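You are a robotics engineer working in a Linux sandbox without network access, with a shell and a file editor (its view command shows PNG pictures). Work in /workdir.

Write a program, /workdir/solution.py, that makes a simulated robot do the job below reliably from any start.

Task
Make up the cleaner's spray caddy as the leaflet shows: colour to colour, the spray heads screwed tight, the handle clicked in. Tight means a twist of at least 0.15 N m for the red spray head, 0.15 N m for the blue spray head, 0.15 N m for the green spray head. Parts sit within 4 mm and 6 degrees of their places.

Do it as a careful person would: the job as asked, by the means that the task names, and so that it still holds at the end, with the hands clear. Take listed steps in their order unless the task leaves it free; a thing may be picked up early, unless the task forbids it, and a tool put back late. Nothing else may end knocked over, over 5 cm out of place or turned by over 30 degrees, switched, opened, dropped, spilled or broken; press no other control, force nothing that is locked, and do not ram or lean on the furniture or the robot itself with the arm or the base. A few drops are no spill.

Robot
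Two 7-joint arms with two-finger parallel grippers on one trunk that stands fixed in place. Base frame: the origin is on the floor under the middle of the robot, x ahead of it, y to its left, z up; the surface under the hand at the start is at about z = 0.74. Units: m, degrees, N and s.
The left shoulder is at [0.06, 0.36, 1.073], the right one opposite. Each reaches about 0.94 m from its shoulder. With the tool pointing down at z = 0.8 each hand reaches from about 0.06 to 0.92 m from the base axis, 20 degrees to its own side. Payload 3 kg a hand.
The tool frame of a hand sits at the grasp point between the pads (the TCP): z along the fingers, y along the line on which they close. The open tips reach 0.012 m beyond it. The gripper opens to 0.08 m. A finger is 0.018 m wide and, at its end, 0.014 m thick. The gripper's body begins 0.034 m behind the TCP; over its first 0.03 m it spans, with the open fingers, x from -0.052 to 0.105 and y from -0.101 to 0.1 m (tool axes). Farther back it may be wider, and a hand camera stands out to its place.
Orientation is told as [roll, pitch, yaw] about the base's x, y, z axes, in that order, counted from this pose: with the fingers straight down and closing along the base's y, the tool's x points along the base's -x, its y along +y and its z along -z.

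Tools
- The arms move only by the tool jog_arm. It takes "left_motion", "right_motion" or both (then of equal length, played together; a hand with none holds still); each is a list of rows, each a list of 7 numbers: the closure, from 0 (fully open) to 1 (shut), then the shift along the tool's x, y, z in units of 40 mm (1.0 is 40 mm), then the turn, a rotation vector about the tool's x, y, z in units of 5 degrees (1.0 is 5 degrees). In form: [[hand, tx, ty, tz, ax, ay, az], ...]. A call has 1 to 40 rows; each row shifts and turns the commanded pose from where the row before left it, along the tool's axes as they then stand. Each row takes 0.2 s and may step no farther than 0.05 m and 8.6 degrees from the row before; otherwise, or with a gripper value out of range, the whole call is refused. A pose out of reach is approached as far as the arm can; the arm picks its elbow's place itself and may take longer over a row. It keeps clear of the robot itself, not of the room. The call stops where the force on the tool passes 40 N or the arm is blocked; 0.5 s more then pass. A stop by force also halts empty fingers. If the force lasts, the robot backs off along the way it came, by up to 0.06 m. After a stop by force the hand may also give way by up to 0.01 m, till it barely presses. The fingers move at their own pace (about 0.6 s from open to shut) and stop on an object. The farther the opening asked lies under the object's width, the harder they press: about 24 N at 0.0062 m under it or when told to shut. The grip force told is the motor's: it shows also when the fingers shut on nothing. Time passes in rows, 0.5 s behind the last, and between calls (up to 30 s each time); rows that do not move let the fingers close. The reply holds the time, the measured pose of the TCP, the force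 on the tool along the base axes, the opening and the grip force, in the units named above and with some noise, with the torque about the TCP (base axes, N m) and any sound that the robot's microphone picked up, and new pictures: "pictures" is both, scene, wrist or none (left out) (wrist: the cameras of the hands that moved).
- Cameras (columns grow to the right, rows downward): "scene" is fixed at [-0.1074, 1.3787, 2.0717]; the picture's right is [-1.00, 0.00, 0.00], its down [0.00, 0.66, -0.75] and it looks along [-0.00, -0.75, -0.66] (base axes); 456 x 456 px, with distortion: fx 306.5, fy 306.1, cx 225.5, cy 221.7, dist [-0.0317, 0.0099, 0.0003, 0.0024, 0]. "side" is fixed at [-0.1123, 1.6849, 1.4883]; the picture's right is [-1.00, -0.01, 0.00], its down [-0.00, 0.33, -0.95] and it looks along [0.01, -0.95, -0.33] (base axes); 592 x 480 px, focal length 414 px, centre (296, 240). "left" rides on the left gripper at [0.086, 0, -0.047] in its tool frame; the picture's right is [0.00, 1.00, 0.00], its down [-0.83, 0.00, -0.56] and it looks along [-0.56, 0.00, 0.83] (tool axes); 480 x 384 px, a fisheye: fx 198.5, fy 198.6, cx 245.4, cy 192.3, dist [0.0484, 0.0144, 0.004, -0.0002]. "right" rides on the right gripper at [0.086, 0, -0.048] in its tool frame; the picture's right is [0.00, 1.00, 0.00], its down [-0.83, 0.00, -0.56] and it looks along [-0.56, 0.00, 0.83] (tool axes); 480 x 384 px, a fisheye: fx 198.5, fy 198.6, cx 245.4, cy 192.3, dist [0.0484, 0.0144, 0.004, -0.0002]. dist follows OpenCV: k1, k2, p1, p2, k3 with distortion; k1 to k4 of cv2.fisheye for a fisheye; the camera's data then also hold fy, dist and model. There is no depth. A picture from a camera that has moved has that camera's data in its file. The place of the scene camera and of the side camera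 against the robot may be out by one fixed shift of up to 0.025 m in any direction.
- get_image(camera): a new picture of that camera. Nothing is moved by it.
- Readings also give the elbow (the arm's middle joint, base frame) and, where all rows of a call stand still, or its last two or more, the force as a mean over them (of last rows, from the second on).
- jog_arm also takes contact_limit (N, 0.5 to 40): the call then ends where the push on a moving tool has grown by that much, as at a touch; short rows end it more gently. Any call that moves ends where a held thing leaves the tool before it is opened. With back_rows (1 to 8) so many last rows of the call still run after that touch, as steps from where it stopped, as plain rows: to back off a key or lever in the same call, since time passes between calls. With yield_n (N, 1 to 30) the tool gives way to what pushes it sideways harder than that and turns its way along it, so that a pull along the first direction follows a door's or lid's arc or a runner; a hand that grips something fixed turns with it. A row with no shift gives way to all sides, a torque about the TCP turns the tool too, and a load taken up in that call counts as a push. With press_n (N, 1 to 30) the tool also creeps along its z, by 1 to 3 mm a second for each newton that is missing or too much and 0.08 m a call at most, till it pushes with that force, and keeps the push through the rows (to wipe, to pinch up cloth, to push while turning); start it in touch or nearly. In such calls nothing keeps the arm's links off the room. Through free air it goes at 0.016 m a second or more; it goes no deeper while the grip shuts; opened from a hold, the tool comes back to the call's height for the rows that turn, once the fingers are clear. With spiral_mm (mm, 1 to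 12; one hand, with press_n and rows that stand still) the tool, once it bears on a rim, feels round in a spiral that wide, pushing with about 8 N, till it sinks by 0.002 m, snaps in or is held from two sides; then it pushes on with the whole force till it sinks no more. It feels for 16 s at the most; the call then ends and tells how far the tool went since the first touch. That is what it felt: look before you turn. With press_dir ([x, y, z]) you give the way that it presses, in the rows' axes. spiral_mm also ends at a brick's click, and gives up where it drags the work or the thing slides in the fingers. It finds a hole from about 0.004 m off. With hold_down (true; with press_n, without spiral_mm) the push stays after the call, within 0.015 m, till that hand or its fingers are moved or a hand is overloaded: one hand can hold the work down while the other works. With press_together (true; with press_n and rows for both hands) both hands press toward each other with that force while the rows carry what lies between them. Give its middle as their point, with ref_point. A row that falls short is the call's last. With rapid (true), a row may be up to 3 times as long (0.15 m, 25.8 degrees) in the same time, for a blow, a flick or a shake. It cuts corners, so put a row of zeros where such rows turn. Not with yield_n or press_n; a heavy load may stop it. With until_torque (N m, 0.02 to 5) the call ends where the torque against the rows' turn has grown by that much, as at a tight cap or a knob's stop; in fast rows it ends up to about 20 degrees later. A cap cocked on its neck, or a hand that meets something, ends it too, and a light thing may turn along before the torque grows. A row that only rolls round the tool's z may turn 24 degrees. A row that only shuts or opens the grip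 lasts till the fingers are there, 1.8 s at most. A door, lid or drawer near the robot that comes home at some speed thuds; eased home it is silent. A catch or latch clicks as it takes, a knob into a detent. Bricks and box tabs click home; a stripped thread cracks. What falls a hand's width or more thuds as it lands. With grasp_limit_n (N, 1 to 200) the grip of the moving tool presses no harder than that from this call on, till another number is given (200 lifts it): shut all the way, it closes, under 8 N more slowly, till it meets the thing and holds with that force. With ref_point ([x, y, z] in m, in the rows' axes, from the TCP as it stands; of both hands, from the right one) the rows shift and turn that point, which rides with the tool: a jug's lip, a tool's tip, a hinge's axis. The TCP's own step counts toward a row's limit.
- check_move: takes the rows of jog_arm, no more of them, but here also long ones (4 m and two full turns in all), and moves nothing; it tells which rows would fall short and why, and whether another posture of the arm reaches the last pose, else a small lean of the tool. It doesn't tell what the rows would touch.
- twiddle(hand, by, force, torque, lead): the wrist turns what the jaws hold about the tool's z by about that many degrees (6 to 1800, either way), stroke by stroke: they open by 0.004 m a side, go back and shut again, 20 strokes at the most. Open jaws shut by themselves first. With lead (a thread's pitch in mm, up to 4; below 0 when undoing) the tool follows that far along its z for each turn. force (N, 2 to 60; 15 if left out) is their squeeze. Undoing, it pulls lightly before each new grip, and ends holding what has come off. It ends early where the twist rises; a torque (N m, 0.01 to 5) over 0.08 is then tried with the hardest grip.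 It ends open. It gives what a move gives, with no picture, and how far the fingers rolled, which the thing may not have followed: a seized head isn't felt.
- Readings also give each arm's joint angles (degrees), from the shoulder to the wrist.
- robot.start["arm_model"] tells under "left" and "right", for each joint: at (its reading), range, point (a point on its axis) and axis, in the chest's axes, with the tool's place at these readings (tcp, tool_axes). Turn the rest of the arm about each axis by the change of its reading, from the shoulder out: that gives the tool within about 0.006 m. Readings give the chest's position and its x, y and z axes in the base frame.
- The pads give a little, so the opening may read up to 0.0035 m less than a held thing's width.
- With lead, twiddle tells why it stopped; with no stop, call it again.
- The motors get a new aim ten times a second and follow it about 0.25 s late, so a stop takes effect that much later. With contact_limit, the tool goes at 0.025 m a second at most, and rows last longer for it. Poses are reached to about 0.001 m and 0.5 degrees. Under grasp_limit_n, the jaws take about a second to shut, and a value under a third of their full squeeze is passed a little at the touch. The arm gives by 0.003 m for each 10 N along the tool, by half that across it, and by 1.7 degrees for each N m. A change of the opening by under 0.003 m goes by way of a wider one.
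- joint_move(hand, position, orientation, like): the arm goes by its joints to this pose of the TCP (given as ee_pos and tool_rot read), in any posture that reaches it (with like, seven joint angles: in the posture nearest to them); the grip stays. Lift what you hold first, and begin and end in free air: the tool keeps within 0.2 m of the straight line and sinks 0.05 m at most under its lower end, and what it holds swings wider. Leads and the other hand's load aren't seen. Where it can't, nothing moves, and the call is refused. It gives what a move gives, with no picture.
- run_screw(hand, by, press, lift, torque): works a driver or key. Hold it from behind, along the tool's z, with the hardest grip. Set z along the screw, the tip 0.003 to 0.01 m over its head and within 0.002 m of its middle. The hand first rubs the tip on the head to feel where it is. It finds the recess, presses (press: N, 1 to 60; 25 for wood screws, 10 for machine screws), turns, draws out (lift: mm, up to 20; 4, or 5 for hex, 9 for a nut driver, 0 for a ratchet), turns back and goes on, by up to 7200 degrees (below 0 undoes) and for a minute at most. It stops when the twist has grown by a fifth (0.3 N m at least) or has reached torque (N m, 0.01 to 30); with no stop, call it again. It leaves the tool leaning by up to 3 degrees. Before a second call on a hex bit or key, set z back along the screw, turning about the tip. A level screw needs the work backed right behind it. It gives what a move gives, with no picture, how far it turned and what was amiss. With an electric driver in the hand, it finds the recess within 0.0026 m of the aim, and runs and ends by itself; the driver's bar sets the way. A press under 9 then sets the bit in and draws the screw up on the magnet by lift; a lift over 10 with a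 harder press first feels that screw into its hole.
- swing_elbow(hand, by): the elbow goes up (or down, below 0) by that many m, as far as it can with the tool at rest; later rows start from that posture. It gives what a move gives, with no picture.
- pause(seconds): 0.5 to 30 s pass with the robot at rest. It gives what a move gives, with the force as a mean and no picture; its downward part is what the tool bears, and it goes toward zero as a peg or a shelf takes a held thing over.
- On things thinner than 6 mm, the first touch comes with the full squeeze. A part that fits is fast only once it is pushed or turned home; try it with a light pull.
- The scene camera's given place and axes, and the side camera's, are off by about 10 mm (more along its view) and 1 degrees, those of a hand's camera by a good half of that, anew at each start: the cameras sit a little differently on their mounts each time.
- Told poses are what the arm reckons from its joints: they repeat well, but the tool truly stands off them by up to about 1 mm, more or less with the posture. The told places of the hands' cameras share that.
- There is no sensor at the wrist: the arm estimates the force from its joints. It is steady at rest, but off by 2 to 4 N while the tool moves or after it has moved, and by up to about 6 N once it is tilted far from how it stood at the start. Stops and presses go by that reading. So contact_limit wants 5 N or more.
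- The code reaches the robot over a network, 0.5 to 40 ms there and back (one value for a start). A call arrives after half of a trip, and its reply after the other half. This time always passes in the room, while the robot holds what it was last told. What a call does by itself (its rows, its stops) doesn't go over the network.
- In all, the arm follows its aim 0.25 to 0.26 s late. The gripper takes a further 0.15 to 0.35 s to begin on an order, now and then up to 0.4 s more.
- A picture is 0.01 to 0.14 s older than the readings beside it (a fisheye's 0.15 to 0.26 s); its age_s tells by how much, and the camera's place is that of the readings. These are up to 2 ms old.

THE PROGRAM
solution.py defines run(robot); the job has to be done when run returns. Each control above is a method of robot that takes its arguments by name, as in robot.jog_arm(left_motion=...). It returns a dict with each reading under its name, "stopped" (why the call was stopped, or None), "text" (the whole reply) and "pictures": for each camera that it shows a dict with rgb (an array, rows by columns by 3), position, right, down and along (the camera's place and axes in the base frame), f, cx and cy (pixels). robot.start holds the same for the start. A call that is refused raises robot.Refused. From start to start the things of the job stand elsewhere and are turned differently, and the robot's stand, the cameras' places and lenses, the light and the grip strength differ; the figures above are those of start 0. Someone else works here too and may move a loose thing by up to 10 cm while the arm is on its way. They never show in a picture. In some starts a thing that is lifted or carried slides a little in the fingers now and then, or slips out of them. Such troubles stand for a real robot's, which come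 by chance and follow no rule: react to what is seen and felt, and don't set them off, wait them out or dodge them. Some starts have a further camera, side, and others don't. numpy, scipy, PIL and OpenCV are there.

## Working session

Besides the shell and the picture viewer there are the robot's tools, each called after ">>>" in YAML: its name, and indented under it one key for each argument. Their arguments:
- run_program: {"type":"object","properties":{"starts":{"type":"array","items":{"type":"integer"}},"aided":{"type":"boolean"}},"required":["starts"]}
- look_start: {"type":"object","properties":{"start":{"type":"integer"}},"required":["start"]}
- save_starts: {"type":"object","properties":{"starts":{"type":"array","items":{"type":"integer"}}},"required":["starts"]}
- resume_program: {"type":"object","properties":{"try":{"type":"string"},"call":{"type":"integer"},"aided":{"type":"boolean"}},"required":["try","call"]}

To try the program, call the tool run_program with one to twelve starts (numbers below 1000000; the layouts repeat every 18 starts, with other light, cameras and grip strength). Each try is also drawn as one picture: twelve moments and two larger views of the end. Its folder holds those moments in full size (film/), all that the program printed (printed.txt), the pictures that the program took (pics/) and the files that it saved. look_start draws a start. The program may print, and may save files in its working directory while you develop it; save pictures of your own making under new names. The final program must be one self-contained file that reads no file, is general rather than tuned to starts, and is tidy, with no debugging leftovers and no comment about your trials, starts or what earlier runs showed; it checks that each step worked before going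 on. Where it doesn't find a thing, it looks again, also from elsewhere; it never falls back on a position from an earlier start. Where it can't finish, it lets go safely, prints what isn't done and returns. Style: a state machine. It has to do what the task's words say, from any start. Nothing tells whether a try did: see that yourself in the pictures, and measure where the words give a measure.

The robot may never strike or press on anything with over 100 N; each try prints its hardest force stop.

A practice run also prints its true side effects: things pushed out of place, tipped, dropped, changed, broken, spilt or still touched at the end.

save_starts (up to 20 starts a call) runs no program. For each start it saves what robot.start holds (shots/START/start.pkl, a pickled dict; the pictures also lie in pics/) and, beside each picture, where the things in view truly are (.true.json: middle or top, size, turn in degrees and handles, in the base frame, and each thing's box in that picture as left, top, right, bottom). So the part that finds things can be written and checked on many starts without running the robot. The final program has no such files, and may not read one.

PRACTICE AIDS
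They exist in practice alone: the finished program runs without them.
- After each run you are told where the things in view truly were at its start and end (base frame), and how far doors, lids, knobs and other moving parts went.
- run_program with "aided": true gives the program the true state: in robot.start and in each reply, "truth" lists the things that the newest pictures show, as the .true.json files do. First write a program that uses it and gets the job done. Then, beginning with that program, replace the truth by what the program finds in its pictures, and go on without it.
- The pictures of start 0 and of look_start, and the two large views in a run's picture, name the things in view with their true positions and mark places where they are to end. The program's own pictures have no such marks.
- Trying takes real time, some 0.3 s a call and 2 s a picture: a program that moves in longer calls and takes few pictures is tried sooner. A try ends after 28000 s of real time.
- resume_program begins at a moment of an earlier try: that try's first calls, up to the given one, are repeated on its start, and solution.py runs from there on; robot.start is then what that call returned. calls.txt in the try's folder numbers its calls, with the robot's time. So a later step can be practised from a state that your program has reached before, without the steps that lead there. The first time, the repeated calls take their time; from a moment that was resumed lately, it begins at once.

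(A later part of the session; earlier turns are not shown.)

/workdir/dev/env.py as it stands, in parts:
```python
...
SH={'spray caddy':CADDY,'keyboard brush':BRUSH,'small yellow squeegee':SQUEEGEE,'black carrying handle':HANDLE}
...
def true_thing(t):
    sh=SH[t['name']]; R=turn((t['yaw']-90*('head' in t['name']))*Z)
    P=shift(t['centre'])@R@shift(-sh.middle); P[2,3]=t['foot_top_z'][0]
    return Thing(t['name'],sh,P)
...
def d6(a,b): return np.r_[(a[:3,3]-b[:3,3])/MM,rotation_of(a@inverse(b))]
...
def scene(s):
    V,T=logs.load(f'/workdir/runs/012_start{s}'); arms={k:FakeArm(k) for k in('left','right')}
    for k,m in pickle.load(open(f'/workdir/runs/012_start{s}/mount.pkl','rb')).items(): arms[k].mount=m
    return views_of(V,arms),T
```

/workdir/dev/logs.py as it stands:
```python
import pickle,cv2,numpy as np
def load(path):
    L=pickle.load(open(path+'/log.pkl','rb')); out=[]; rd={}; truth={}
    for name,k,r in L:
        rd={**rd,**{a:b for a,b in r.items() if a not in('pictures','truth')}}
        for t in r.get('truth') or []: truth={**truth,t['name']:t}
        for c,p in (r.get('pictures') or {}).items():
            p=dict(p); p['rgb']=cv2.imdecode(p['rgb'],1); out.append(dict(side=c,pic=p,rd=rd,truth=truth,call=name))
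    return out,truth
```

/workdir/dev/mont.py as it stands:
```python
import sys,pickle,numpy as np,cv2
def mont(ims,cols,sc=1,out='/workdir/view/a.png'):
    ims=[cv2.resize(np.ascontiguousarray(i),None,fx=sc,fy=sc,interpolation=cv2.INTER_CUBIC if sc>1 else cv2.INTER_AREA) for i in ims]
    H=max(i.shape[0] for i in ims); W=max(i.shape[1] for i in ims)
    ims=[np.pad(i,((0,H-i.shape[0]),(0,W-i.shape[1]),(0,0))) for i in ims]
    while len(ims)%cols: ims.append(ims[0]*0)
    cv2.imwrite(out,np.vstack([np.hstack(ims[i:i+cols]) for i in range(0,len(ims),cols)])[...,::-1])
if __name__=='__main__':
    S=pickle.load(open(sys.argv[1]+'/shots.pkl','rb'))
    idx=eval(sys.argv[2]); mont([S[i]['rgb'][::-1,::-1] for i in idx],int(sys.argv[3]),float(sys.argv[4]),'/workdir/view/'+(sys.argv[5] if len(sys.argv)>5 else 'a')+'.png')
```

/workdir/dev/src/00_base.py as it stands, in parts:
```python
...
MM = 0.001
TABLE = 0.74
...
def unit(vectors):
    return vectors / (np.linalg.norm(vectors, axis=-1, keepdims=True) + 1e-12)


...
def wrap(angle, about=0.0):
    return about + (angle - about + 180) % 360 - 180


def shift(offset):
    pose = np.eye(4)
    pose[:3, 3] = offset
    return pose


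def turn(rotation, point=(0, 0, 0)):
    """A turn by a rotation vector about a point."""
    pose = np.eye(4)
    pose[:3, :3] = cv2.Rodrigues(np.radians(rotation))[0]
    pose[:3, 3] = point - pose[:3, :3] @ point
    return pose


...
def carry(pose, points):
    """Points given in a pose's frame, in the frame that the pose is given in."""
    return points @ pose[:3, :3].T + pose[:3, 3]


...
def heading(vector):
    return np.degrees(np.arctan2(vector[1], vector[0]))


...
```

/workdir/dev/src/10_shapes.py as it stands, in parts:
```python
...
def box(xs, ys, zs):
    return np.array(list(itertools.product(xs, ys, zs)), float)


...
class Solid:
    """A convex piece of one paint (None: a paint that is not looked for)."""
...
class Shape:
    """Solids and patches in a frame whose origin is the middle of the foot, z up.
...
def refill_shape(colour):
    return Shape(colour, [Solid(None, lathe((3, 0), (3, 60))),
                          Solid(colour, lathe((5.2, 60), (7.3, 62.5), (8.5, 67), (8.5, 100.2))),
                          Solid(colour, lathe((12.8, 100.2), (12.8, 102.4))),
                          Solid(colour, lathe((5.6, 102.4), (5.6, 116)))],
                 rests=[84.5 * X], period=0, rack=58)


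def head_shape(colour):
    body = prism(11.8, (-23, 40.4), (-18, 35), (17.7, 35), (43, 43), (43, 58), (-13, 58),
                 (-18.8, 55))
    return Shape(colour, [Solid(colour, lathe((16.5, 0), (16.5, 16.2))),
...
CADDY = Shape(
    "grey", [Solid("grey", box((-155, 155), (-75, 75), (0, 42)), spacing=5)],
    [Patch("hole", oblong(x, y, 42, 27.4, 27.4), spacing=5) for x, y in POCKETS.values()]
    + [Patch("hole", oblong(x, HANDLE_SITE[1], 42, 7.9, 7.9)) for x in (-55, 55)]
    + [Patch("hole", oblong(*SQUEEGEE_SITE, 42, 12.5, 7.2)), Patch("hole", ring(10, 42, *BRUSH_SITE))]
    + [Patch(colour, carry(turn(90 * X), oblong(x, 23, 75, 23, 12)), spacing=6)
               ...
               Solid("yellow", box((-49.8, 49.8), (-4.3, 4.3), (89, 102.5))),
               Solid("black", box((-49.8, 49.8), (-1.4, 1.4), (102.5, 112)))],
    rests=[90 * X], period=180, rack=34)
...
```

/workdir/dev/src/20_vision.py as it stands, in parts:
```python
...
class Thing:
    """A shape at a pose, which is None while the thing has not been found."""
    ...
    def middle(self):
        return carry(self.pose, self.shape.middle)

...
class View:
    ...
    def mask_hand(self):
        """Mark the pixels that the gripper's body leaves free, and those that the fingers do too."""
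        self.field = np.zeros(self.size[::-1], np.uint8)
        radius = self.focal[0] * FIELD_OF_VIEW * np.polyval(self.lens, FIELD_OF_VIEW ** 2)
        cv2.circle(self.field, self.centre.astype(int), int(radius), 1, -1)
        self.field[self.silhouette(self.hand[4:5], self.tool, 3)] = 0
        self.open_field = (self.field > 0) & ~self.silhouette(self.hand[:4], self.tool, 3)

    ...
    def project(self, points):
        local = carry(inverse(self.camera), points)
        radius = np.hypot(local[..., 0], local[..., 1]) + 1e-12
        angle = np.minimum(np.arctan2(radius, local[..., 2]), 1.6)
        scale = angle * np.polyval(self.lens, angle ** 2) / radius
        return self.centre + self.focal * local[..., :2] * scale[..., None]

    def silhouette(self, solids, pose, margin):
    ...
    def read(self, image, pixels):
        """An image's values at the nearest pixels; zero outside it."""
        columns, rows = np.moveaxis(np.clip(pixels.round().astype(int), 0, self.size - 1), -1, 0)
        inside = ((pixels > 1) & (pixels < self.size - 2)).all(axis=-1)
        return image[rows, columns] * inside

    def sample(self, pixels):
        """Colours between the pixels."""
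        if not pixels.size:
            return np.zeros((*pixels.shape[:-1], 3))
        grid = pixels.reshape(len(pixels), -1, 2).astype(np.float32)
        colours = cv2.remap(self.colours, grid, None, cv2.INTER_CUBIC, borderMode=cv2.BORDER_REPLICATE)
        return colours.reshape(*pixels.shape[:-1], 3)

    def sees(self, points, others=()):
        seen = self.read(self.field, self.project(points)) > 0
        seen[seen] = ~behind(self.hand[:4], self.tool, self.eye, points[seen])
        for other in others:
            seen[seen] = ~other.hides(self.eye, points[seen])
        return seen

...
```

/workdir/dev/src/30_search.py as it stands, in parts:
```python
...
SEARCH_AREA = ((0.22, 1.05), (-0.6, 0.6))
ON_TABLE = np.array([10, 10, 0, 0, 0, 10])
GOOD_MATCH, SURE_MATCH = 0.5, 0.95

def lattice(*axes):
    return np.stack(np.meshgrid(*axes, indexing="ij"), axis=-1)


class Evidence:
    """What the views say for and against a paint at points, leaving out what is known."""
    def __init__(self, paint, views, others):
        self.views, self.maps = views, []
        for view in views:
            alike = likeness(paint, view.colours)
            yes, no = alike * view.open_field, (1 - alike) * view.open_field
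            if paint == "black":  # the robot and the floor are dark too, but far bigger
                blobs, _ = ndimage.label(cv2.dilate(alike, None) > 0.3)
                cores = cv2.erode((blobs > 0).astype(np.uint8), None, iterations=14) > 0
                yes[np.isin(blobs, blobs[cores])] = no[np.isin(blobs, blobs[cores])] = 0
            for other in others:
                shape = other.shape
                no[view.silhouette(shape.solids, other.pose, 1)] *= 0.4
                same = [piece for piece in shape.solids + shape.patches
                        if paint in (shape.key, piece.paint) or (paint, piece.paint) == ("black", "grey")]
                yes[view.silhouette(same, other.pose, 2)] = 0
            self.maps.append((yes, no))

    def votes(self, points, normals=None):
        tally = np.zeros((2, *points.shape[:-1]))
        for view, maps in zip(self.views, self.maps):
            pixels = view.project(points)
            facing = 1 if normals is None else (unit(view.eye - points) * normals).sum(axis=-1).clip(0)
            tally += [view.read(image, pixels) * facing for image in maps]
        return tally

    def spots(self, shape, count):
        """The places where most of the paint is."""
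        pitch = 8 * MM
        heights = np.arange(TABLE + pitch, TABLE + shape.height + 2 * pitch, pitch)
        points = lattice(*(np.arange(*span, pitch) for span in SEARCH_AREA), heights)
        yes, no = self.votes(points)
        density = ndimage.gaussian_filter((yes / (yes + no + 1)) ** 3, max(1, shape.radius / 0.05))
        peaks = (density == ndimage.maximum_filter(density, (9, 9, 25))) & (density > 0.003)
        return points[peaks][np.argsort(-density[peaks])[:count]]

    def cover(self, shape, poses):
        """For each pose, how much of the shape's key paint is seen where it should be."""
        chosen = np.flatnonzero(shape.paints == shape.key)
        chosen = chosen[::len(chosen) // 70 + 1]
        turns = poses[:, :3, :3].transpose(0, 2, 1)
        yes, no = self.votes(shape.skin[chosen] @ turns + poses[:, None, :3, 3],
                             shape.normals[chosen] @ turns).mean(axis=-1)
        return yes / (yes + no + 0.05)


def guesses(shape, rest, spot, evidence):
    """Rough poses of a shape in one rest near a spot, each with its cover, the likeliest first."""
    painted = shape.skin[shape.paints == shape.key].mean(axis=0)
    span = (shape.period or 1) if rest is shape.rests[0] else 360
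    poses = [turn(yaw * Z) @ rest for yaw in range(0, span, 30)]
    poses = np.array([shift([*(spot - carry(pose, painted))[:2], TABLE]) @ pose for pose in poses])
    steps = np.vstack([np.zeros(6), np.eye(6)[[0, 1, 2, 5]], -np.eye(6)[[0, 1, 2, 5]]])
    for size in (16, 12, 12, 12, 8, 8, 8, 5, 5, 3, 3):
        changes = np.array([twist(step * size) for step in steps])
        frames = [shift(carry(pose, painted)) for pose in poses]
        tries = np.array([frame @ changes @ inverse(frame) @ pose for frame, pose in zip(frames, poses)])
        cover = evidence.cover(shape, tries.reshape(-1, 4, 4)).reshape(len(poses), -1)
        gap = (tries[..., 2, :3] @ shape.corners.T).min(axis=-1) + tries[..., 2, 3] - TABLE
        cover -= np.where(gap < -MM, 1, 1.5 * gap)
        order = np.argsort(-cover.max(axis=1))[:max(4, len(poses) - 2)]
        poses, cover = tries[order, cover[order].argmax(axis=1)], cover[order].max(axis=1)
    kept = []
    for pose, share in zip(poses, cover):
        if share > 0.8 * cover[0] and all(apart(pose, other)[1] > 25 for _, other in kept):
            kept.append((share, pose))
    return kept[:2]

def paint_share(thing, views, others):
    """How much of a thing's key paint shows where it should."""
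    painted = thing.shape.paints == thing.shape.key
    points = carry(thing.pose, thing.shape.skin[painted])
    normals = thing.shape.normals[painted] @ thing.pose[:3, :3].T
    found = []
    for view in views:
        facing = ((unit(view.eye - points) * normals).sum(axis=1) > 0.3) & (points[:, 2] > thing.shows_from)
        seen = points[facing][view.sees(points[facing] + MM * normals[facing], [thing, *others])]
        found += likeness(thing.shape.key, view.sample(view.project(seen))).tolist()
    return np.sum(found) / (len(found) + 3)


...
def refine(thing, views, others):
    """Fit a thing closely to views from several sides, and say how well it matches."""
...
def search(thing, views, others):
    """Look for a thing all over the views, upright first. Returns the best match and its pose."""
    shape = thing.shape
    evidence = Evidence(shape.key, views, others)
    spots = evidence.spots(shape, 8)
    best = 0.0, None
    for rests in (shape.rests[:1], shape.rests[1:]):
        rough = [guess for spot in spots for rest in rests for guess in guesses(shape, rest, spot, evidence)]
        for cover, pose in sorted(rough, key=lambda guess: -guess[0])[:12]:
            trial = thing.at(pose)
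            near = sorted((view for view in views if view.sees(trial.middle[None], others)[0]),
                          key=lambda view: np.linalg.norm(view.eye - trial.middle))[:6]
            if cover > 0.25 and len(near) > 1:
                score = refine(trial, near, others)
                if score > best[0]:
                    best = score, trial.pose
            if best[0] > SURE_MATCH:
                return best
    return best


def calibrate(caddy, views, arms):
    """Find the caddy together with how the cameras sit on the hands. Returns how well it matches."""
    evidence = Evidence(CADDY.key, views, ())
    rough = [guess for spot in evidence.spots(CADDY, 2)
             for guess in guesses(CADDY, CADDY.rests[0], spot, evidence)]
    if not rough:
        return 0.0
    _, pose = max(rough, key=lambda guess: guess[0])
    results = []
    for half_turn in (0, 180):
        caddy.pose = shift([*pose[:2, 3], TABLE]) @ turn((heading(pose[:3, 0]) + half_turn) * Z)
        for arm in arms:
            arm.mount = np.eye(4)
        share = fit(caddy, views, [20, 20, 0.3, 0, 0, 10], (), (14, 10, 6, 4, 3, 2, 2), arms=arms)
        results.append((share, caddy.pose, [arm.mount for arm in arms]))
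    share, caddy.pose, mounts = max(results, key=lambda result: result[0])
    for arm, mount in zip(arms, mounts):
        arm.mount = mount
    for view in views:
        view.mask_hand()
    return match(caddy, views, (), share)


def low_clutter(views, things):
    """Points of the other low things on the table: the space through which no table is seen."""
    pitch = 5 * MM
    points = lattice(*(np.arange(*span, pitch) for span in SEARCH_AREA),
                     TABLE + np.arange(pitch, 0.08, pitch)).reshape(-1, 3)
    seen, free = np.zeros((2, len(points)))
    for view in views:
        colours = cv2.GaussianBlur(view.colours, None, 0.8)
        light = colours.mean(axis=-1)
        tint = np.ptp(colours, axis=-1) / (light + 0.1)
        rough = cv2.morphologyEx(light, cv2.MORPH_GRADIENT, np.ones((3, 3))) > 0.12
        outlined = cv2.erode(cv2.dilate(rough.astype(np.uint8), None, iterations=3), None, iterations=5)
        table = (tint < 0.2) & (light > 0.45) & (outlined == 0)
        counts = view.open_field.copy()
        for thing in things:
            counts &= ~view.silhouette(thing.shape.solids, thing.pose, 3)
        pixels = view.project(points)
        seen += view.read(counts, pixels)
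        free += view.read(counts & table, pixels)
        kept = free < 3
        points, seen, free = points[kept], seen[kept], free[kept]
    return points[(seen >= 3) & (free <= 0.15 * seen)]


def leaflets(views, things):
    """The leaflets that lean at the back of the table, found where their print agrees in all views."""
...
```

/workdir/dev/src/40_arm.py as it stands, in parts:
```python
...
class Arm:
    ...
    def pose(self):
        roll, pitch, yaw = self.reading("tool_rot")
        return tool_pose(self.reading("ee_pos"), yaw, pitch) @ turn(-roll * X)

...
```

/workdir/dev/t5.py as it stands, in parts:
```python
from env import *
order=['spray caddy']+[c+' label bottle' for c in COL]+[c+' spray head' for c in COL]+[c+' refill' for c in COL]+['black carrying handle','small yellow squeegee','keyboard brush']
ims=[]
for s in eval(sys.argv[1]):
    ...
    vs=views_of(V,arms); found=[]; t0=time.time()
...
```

```bash
cd /workdir && sed -i 's/"hole"/"dark"/g' dev/src/*.py && sed -i 's/Solid("black", box((-49.8, 49.8), (-1.4/Solid("dark", box((-49.8, 49.8), (-1.4/' dev/src/10_shapes.py && python3 - <<'E'
p='dev/src/30_search.py'; s=open(p).read()
a=s.index('    def votes('); b=s.index('def paint_share')
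s=s[:a]+'''    def spots(self, shape, count):
        """The places where most of the paint is."""
        pitch = 8 * MM
        heights = np.arange(TABLE + pitch, TABLE + shape.height + 2 * pitch, pitch)
        points = lattice(*(np.arange(*span, pitch) for span in SEARCH_AREA), heights)
        yes, no = sum(view.read(maps, view.project(points)) for view, maps in self.maps.items())
        density = ndimage.gaussian_filter((yes / (yes + no + 1)) ** 3, max(1, shape.radius / 0.06))
        peaks = (density == ndimage.maximum_filter(density, 9)) & (density > 0.003)
        return points[peaks][np.argsort(-density[peaks])[:count]]

    def cover(self, views, points, normals):
        """For each row of points on a surface, how much of the paint is seen there."""
        yes, no = sum(view.read(self.maps[view], view.project(points))
                      * (normals @ unit(view.eye - points[0, 0])).clip(0) for view in views).mean(axis=-1)
        return yes / (yes + no + 0.05)


def nearest_views(views, point, count, others=()):
    seeing = [view for view in views if view.sees(point[None], others)[0]]
    return sorted(seeing, key=lambda view: np.linalg.norm(view.eye - point))[:count]


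def spread_out(points, count):
    """The indices of so many points, far from one another."""
    chosen, distance = [0], np.inf
    while len(chosen) < count:
        distance = np.minimum(distance, np.linalg.norm(points - points[chosen[-1]], axis=1))
        chosen.append(distance.argmax())
    return chosen


def guesses(shape, rest, spot, evidence):
    """Rough poses of a shape in one rest near a spot, each with its cover, the likeliest first."""
    views = nearest_views(evidence.maps, spot, 8)
    if not views:
        return []
    normals = shape.normals @ rest[:3, :3].T
    painted = (shape.paints == shape.key) & (normals[:, 2] > -0.5)
    points, normals = carry(rest, shape.skin[painted]), normals[painted]
    centre = points.mean(axis=0) * (1, 1, 0)
    chosen = spread_out(points, 60)
    points, normals = points[chosen] - centre, normals[chosen]
    span = (shape.period or 1) if rest is shape.rests[0] else 360
    leads = np.array([(*spot[:2], TABLE, yaw) for yaw in range(0, span, 45)])
    spread = np.array([0.25 * shape.radius, 0.25 * shape.radius, 8 * MM, 20])
    random = np.random.default_rng(0)
    for tries in (400, 300, 200, 150, 100, 100, 100):
        noise = random.normal(size=(len(leads), tries // len(leads), 4)) * spread
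        noise[:, 0] = 0
        trials = (leads[:, None] + noise).reshape(-1, 4)
        trials[:, 2] = trials[:, 2].clip(TABLE)
        turns = Rotation.from_euler("z", -trials[:, 3:], degrees=True).as_matrix()
        cover = evidence.cover(views, points @ turns + trials[:, None, :3], normals @ turns)
        cover -= 1.5 * (trials[:, 2] - TABLE)
        kept = []
        while len(kept) < (6 if tries > 200 else 3) and cover.max() > -1:
            best = cover.argmax()
            kept.append((cover[best], trials[best]))
            cover[np.abs(wrap((trials[:, 3] - trials[best, 3]) * 360 / span)) <= 30 * 360 / span] = -1
        leads = np.array([trial for _, trial in kept])
        spread *= 0.65
    return [(share, shift(trial[:3]) @ turn(trial[3] * Z) @ shift(-centre) @ rest)
            for share, trial in kept if share >= 0.85 * kept[0][0]]


'''+s[b:]
s=s.replace("self.views, self.maps = views, []","self.maps = {}").replace("self.maps.append((yes, no))","self.maps[view] = np.array([yes, no], np.float32)")
s=s.replace('''            near = sorted((view for view in views if view.sees(trial.middle[None], others)[0]),
                          key=lambda view: np.linalg.norm(view.eye - trial.middle))[:6]
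''','''            near = nearest_views(views, trial.middle, 6, others)
''')
open(p,'w').write(s)
p='dev/src/20_vision.py'; s=open(p).read()
s=s.replace('''        """An image's values at the nearest pixels; zero outside it."""
        columns, rows = np.moveaxis(np.clip(pixels.round().astype(int), 0, self.size - 1), -1, 0)
        inside = ((pixels > 1) & (pixels < self.size - 2)).all(axis=-1)
        return image[rows, columns] * inside
''','''        """An image's values at the nearest pixels."""
        columns, rows = ((pixels[..., i] + 0.5).clip(0, self.size[i] - 1).astype(int) for i in (0, 1))
        return image[..., rows, columns]
''').replace('''        self.field[self.silhouette(self.hand[4:5]''','''        cv2.rectangle(self.field, (0, 0), self.size - 1, 0, 5)
        self.field[self.silhouette(self.hand[4:5]''').replace("np.hypot(local[..., 0], local[..., 1]) + 1e-12","np.sqrt(local[..., 0] ** 2 + local[..., 1] ** 2) + 1e-12")
open(p,'w').write(s)
E
cat > dev/par.sh <<'E'
export OMP_NUM_THREADS=1 OPENBLAS_NUM_THREADS=1
python3 $1 "$2" > /tmp/a.txt 2>&1 &
python3 $1 "$3" > /tmp/b.txt 2>&1; wait; cat /tmp/a.txt /tmp/b.txt
E
time sh dev/par.sh dev/t5.py "(2,5,11)" "(12,13,15)"
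```

```text
start 2 caddy 1 [ 1.05  0.3  -0.07 -0.   -0.    0.17] 2.4
 rbot 1.00 1.2mm 0| bbot 0.44 90.4mm 90| gbot 1.00 0.7mm 0| rhea 0.92 0.5mm 0| bhea 0.24 33.3mm -97| ghea 1.00 0.7mm 0| rref 1.00 1.7mm 1| bref 0.94 1.8mm 1| gref 1.00 1.0mm 0| bhan 0.93 1.3mm 0| ssqu 1.00 1.3mm 0| kbru 1.00 1.3mm 0|
start 5 caddy 1 [-1.04 -0.06  0.1  -0.   -0.    0.25] 2.3
 rbot 1.00 0.8mm 0| bbot 1.00 1.1mm 0| gbot 1.00 1.0mm 0| rhea 1.00 0.9mm 0| bhea 1.00 1.3mm 0| ghea 1.00 0.7mm 0| rref 1.00 1.3mm 0| bref 0.91 1.5mm 0| gref 0.92 1.3mm 0| bhan 1.00 1.3mm 0| ssqu 1.00 0.7mm 0| kbru 1.00 1.5mm 0|
start 11 caddy 1 [-0.42 -0.4  -0.05 -0.   -0.   -0.21] 2.3
 rbot 0.94 0.7mm 0| bbot 0.94 1.0mm 0| gbot 1.00 0.9mm 0| rhea 1.00 0.4mm 0| bhea 1.00 1.0mm -0| ghea 1.00 0.8mm 0| rref 1.00 0.9mm 1| bref 0.94 1.0mm 1| gref 1.00 1.3mm 0| bhan 1.00 1.1mm 0| ssqu 1.00 1.3mm 0| kbru 1.00 1.3mm 0|
start 12 caddy 1 [-1.55 -0.72 -0.05  0.    0.    0.02] 2.4
 rbot 0.87 1.1mm 0| bbot 0.97 1.2mm 0| gbot 1.00 1.4mm 0| rhea 1.00 1.0mm 0| bhea 1.00 1.4mm 0| ghea 1.00 1.2mm 0| rref 1.00 2.2mm 0| bref 1.00 1.8mm 1| gref 1.00 1.6mm 1| bhan 1.00 1.8mm 0| ssqu 1.00 1.7mm 0| kbru 1.00 2.3mm 0|
start 13 caddy 1 [-0.81 -0.21  0.07  0.   -0.    0.15] 2.4
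 rbot 1.00 0.8mm 0| bbot 1.00 0.9mm 0| gbot 1.00 1.3mm 0| rhea 1.00 0.9mm 0| bhea 1.00 1.2mm 0| ghea 1.00 0.9mm 0| rref 1.00 1.8mm 1| bref 1.00 1.6mm 1| gref 1.00 2.0mm 1| bhan 1.00 1.6mm 0| ssqu 1.00 1.3mm 0| kbru 1.00 1.7mm 0|
start 15 caddy 1 [-0.07  0.88 -0.    0.   -0.    0.3 ] 2.4
 rbot 1.00 1.0mm 0| bbot 0.90 1.4mm 0| gbot 1.00 0.9mm 0| rhea 1.00 0.8mm 0| bhea 1.00 0.4mm 0| ghea 1.00 0.4mm 0| rref 1.00 1.8mm 1| bref 1.00 1.3mm 1| gref 1.00 0.5mm 0| bhan 1.00 0.8mm 0| ssqu 1.00 1.0mm 0| kbru 1.00 0.5mm 0|
real	0m55.681s
user	1m39.092s
sys	0m2.211s
```

```bash
cd /workdir && python3 - <<'E'
p='dev/src/30_search.py'; s=open(p).read()
a=s.index('    def spots('); b=s.index('    def cover(')
s=s[:a]+'''    def spots(self, shape, upright, count):
        """The places where most of the paint is, at the heights where the shape would have it."""
        pitch = 8 * MM
        painted = shape.skin[shape.paints == shape.key, 2]
        low, high = np.percentile(painted, (40, 99)) if upright else (pitch, 0.08)
        points = lattice(*(np.arange(*span, pitch) for span in SEARCH_AREA),
                         TABLE + np.arange(high, low - MM, -pitch))
        yes, no = sum(view.read(maps, view.project(points)) for view, maps in self.maps.items())
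        density = ndimage.gaussian_filter((yes / (yes + no + 1)) ** 3, max(1, shape.radius / 0.06))
        peaks = (density == ndimage.maximum_filter(density, (7, 7, 21))) & (density > 0.003)
        return points[peaks][np.argsort(-density[peaks])[:count]]

'''+s[b:]
s=s.replace('''    spots = evidence.spots(shape, 8)
''','').replace('''    for rests in (shape.rests[:1], shape.rests[1:]):
        rough = [guess for spot in spots for rest in rests for guess in guesses(shape, rest, spot, evidence)]
''','''    for upright, rests in ((True, shape.rests[:1]), (False, shape.rests[1:])):
        rough = [guess for spot in evidence.spots(shape, upright, 8) for rest in rests
                 for guess in guesses(shape, rest, spot, evidence)]
''').replace("evidence.spots(CADDY, 2)","evidence.spots(CADDY, True, 2)").replace("0.5, 0.95","0.6, 0.9")
open(p,'w').write(s)
E
time sh dev/par.sh dev/t5.py "(2,5,11)" "(12,13,15)" | tr '|' '\n' | awk '$2<0.9 || $3+0>2.5 || /start/'
cat > dev/t8.py <<'E'
from env import *
ims=[]
for s in (2,5,11,12,13,15):
    vs,T=scene(s); th=[Thing(n,SH[n],p) for n,p in pickle.load(open(f'/workdir/runs/012_start{s}/found.pkl','rb'))]; sv=vs[:8]+vs[12:18]
    t0=time.time(); L=leaflets(sv,th); t1=time.time(); C=low_clutter(vs,th+L); 
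    print(s,round(t1-t0,1),round(time.time()-t1,1),len(C),[(l.middle,np.ptp(l.shape.corners,axis=0)[1].round(2),heading(l.pose[:3,0]).round(1)) for l in L],T['leaflet']['centre'],T['leaflet']['yaw'])
    P=lattice(np.arange(1.1,.2,-.0015),np.arange(.6,-.6,-.0015),[TABLE])[:,:,0]
    im=np.nanmedian([np.where(v.read(v.open_field,v.project(P))[...,None],v.sample(v.project(P)),np.nan) for v in sv],0); im=np.clip(np.nan_to_num(im)*170,0,255).astype(np.uint8)
    for q in [*C[np.argsort(C[:,2])],*[x for t in th+L for x in carry(t.pose,t.shape.cloud[::2])]]:
        h=int(np.clip((q[2]-TABLE)/.08,0,1)*255); cv2.circle(im,(int((.6-q[1])/.0015),int((1.1-q[0])/.0015)),1,cv2.applyColorMap(np.uint8([[h]]),2)[0,0,::-1].tolist(),-1)
    ims.append(im)
mont(ims,2)
E
python3 dev/t8.py 2>&1 | grep -v -i "warn\|nanmedian"
```

```text
start 2 caddy 1 [ 1.05  0.3  -0.07 -0.   -0.    0.17] 2.3
 bbot 0.44 90.5mm 89
 bhea 0.21 42.0mm 80

start 5 caddy 1 [-1.04 -0.06  0.1  -0.   -0.    0.25] 2.3

start 11 caddy 1 [-0.42 -0.41 -0.05 -0.   -0.   -0.21] 2.2

start 12 caddy 1 [-1.55 -0.72 -0.05  0.    0.    0.02] 2.3
 rbot 0.87 1.1mm 0

start 13 caddy 1 [-0.81 -0.21  0.07  0.   -0.    0.15] 2.4

start 15 caddy 1 [-0.07  0.88 -0.    0.   -0.    0.3 ] 2.2
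Still running in the background as job /tmp/bash_jobs.1000/3649c535033a (pid 2430).
real	0m37.058s
user	1m11.449s
sys	0m0.923s
```

View /workdir/view/a.png

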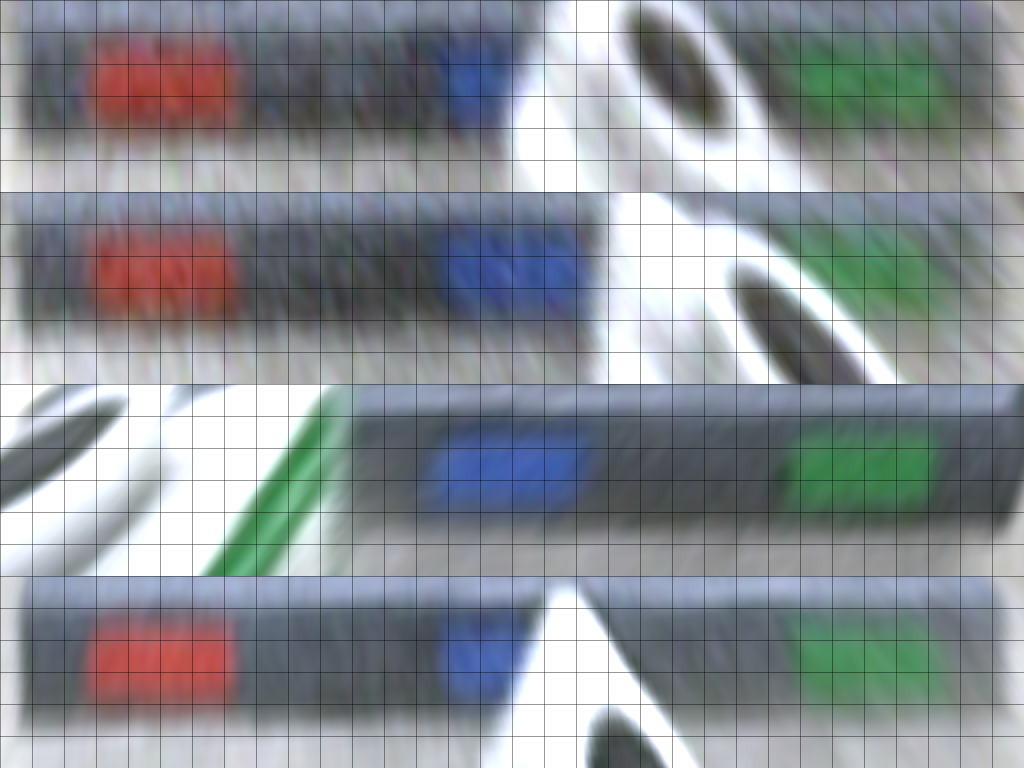

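```bash
cd /workdir && kill -- -$(cat /tmp/bash_jobs.1000/3649c535033a/pid); sed -i 's/cv2.applyColorMap(np.uint8(\[\[h\]\]),2)\[0,0,::-1\].tolist()/LUT[h]/; s/^ims=\[\]/ims=[]; LUT=cv2.applyColorMap(np.arange(256,dtype=np.uint8)[None],2)[0,:,::-1].tolist()/; s/,-.0015),np.arange(.6,-.6,-.0015)/,-.003),np.arange(.6,-.6,-.003)/; s/im=np.clip(np.nan_to_num(im)\*170,0,255).astype(np.uint8)/im=cv2.resize(np.clip(np.nan_to_num(im)*170,0,255).astype(np.uint8),None,fx=2,fy=2)/' dev/t8.py; export OMP_NUM_THREADS=1 OPENBLAS_NUM_THREADS=1; timeout 200 python3 -u dev/t8.py 2>&1 | grep -v -i "warn\|nanmedian" | sed 's/np.float64//g'
```

```text
2 1.0 1.2 25839 [(array([0.9 , 0.  , 0.87]), (0.57), (3.4)), (array([0.91, 0.61, 0.87]), (0.36), (0.0))] [0.919, 0.014, 0.873] -86.0
5 0.9 1.2 25417 [(array([ 0.9 , -0.03,  0.87]), (0.5), (0.0)), (array([0.91, 0.59, 0.87]), (0.41), (1.9))] [0.928, -0.039, 0.873] -91.0
11 0.9 1.2 27616 [(array([0.95, 0.  , 0.87]), (0.69), (2.8)), (array([0.96, 0.59, 0.87]), (0.4), (0.0))] [0.972, -0.011, 0.873] -87.0
12 0.9 1.2 28214 [(array([1.  , 0.18, 0.87]), (1.22), (-0.5))] [1.024, -0.05, 0.873] -90.0
13 0.9 1.1 27167 [(array([ 0.9 , -0.25,  0.87]), (0.58), (-1.1)), (array([0.91, 0.46, 0.87]), (0.65), (0.0))] [0.928, -0.218, 0.873] -91.0
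15 0.9 1.1 21531 [(array([ 1.  , -0.16,  0.87]), (0.64), (0.0)), (array([1.  , 0.51, 0.87]), (0.55), (0.0))] [1.024, -0.1, 0.873] -90.0bash: kill: (-2430) - No such process
```

View /workdir/view/a.png

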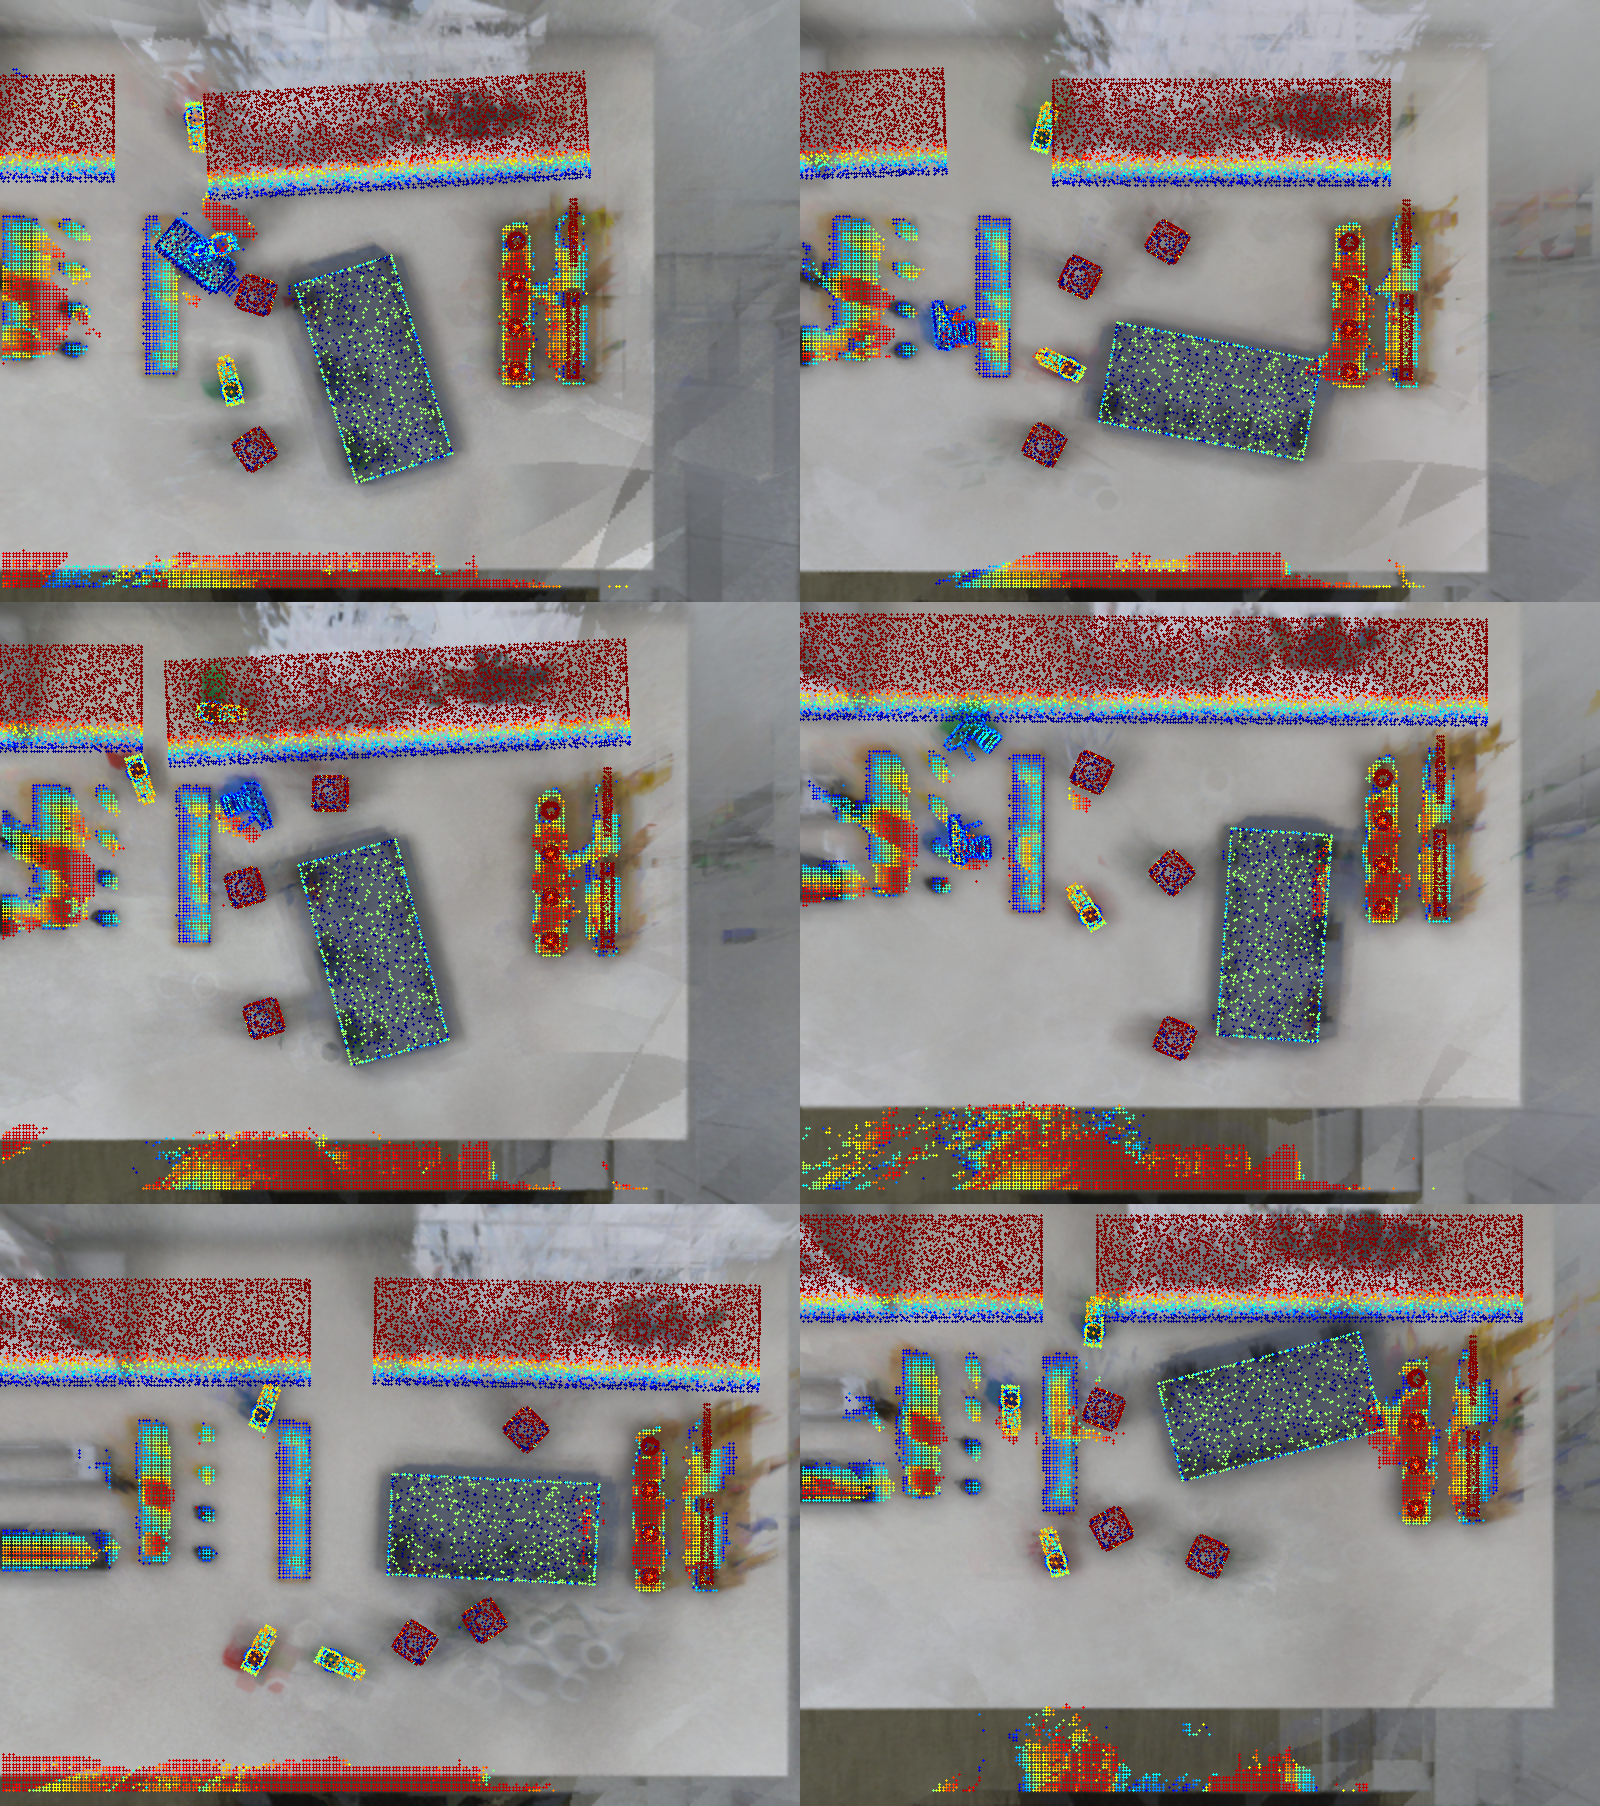

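```bash
cd /workdir && python3 - <<'E'
p='dev/src/30_search.py'; s=open(p).read()
a=s.index('def low_clutter(')
s=s[:a]+'''def unexplained(view, things):
    """The pixels that show neither the hand nor one of the things."""
    pixels = view.open_field.copy()
    for thing in things:
        pixels &= ~view.silhouette(thing.shape.solids, thing.pose, 2)
    return pixels


def low_clutter(views, things):
    """Points on the other low things: the space on the table through which no table is seen."""
    pitch = 4 * MM
    masks = []
    for view in views:
        colours = cv2.GaussianBlur(view.colours, None, 0.8)
        light = colours.mean(axis=-1)
        tint = np.ptp(colours, axis=-1) / (light + 0.1)
        rough = cv2.morphologyEx(light, cv2.MORPH_GRADIENT, np.ones((3, 3))) > 0.12
        outlined = cv2.erode(cv2.dilate(rough.astype(np.uint8), None, iterations=3), None, iterations=5)
        table = (tint < 0.2) & (light > 0.45) & (outlined == 0)
        masks.append(unexplained(view, things) & np.array([table, ~table]))
    layer = lattice(*(np.arange(*span, pitch) for span in SEARCH_AREA), [TABLE]).reshape(-1, 3)
    points = []
    for _ in range(20):
        layer = layer + pitch * Z
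        free, taken = sum(view.read(mask, view.project(layer)).astype(int) for view, mask in zip(views, masks))
        layer = layer[(free <= 1) & (taken >= 3 + 3 * free)]
        points.append(layer)
    return np.vstack(points)


def leaflets(views, things):
    """The leaflets that lean at the back of the table, found where their print agrees in all views."""
    pitch = 6 * MM
    feet, sides = np.arange(0.65, 1.1, pitch), np.arange(-0.6, 1.0, pitch)
    sheet = carry(LEAFLET_LEAN, lattice(np.arange(0.02, 0.26, pitch), sides, [0])[:, :, 0])
    total, squares, count = np.zeros((3, len(feet), *sheet.shape[:2]))
    for view in views:
        pixels = view.project(sheet + lattice(feet, [0], [TABLE]))
        light = view.read(cv2.GaussianBlur(view.colours.mean(axis=-1), None, 1.5), pixels)
        seen = ndimage.minimum_filter1d(view.read(unexplained(view, things), pixels), 5)
        ink = seen * np.tanh(10 * (light - ndimage.uniform_filter1d(light, 5)))
        total, squares, count = total + ink, squares + ink ** 2, count + seen
    agreement = (total ** 2 - squares - 0.2 * (squares + 0.02 * count) * (count - 1)).sum(axis=1)
    offsets = np.arange(-34, 35)
    found = []
    for _ in range(2):
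        sums = [sum(np.roll(agreement, (round(offset * np.radians(yaw)), -offset), (0, 1))
                    for offset in offsets) for yaw in range(-8, 9)]
        yaw, foot, side = np.unravel_index(np.argmax(sums), np.shape(sums))
        if np.max(sums) > 100:
            found.append(Thing("leaflet", LEAFLET, shift([feet[foot], sides[side], TABLE]) @ turn((yaw - 8) * Z)))
            agreement[:, (side + offsets) % len(sides)] = -10
    return found


'''
open(p,'w').write(s)
p='dev/src/10_shapes.py'; s=open(p).read()
s=s.replace('''period=0, rack=58)


@lru_cache''','''period=0, rack=58)
LEAFLET_LEAN = turn(-60 * Y)
LEAFLET = Shape("pale", [Solid("pale", carry(LEAFLET_LEAN, box((0, 306), (-212, 212), (-4, 2))), spacing=4)])


@lru_cache''')
open(p,'w').write(s)
E
cat > dev/t6.py <<'E'
from env import *
for s,n in ((2,'blue label bottle'),):
    vs,T=scene(s); sv=vs[:8]+vs[12:18]; tt=true_thing(T[n]); oth=[true_thing(T['spray caddy']),true_thing(T['red label bottle'])]
    ev=Evidence(tt.shape.key,sv,oth); print(s,n,tt.middle,refine(tt.at(tt.pose),nearest_views(sv,tt.middle,6,oth),oth),paint_share(tt,nearest_views(sv,tt.middle,6,oth),oth))
    for sp in ev.spots(tt.shape,True,5):
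        print('    ',sp,[(round(c,2),d6(p,tt.pose)) for c,p in guesses(tt.shape,tt.shape.rests[0],sp,ev)[:3]])
E
export OMP_NUM_THREADS=1 OPENBLAS_NUM_THREADS=1; python3 dev/t6.py | sed 's/np.float64//g'; sed -i 's/for t in th+L for x in carry(t.pose,t.shape.cloud\[::2\])/for t in th+L for x in carry(t.pose,t.shape.cloud[::8])/; s/mont(ims,2)/mont([i[30:480] for i in ims],2)/' dev/t8.py; timeout 300 python3 -u dev/t8.py 2>&1 | grep -v -i "warn\|nanmedian" | sed 's/np.float64//g'
```

```text
2 blue label bottle [0.75 0.25 0.81] 0.8978496929179577 0.5481521864880194
     [ 0.54 -0.18  0.84] [((0.24), array([-180.6 , -432.86,   13.84,    0.  ,    0.  ,  136.73])), ((0.2), array([-176.27, -457.14,    0.27,    0.  ,    0.  ,   88.58]))]
     [0.74 0.26 0.81] [((0.5), array([-52.9 ,  40.  ,   0.17,   0.  ,   0.  ,  36.03])), ((0.46), array([-55.78,  40.9 ,   0.2 ,   0.  ,   0.  ,  72.51]))]
     [0.68 0.28 0.81] [((0.49), array([-50.49,  35.65,   0.  ,   0.  ,   0.  , 135.42])), ((0.47), array([-50.41,  44.09,   0.  ,   0.  ,   0.  ,  89.33]))]
     [ 0.88 -0.03  0.82] [((0.05), array([ 156.5 , -276.71,    0.  ,    0.  ,    0.  ,   48.46])), ((0.05), array([ 154.52, -277.84,    0.07,    0.  ,    0.  ,   81.38]))]
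2 1.2 0.8 30745 [(array([0.9 , 0.02, 0.87]), (0.42), (3.0)), (array([0.91, 0.79, 0.87]), (0.42), (-1.0))] [0.919, 0.014, 0.873] -86.0
5 1.2 0.8 34117 [(array([ 0.9 , -0.04,  0.87]), (0.42), (-1.0)), (array([0.91, 0.72, 0.87]), (0.42), (-1.0))] [0.928, -0.039, 0.873] -91.0
11 1.2 0.8 30901 [(array([ 0.95, -0.01,  0.87]), (0.42), (3.0)), (array([0.96, 0.73, 0.87]), (0.42), (1.0))] [0.972, -0.011, 0.873] -87.0
12 1.2 0.8 30294 [(array([ 1.  , -0.05,  0.87]), (0.42), (0.0)), (array([1.01, 0.69, 0.87]), (0.42), (-1.0))] [1.024, -0.05, 0.873] -90.0
13 1.2 0.8 34650 [(array([ 0.91, -0.2 ,  0.87]), (0.42), (0.0)), (array([0.91, 0.57, 0.87]), (0.42), (-1.0))] [0.928, -0.218, 0.873] -91.0
15 1.2 0.8 28488 [(array([ 1.  , -0.1 ,  0.87]), (0.42), (0.0)), (array([1.01, 0.64, 0.87]), (0.42), (-1.0))] [1.024, -0.1, 0.873] -90.0
```

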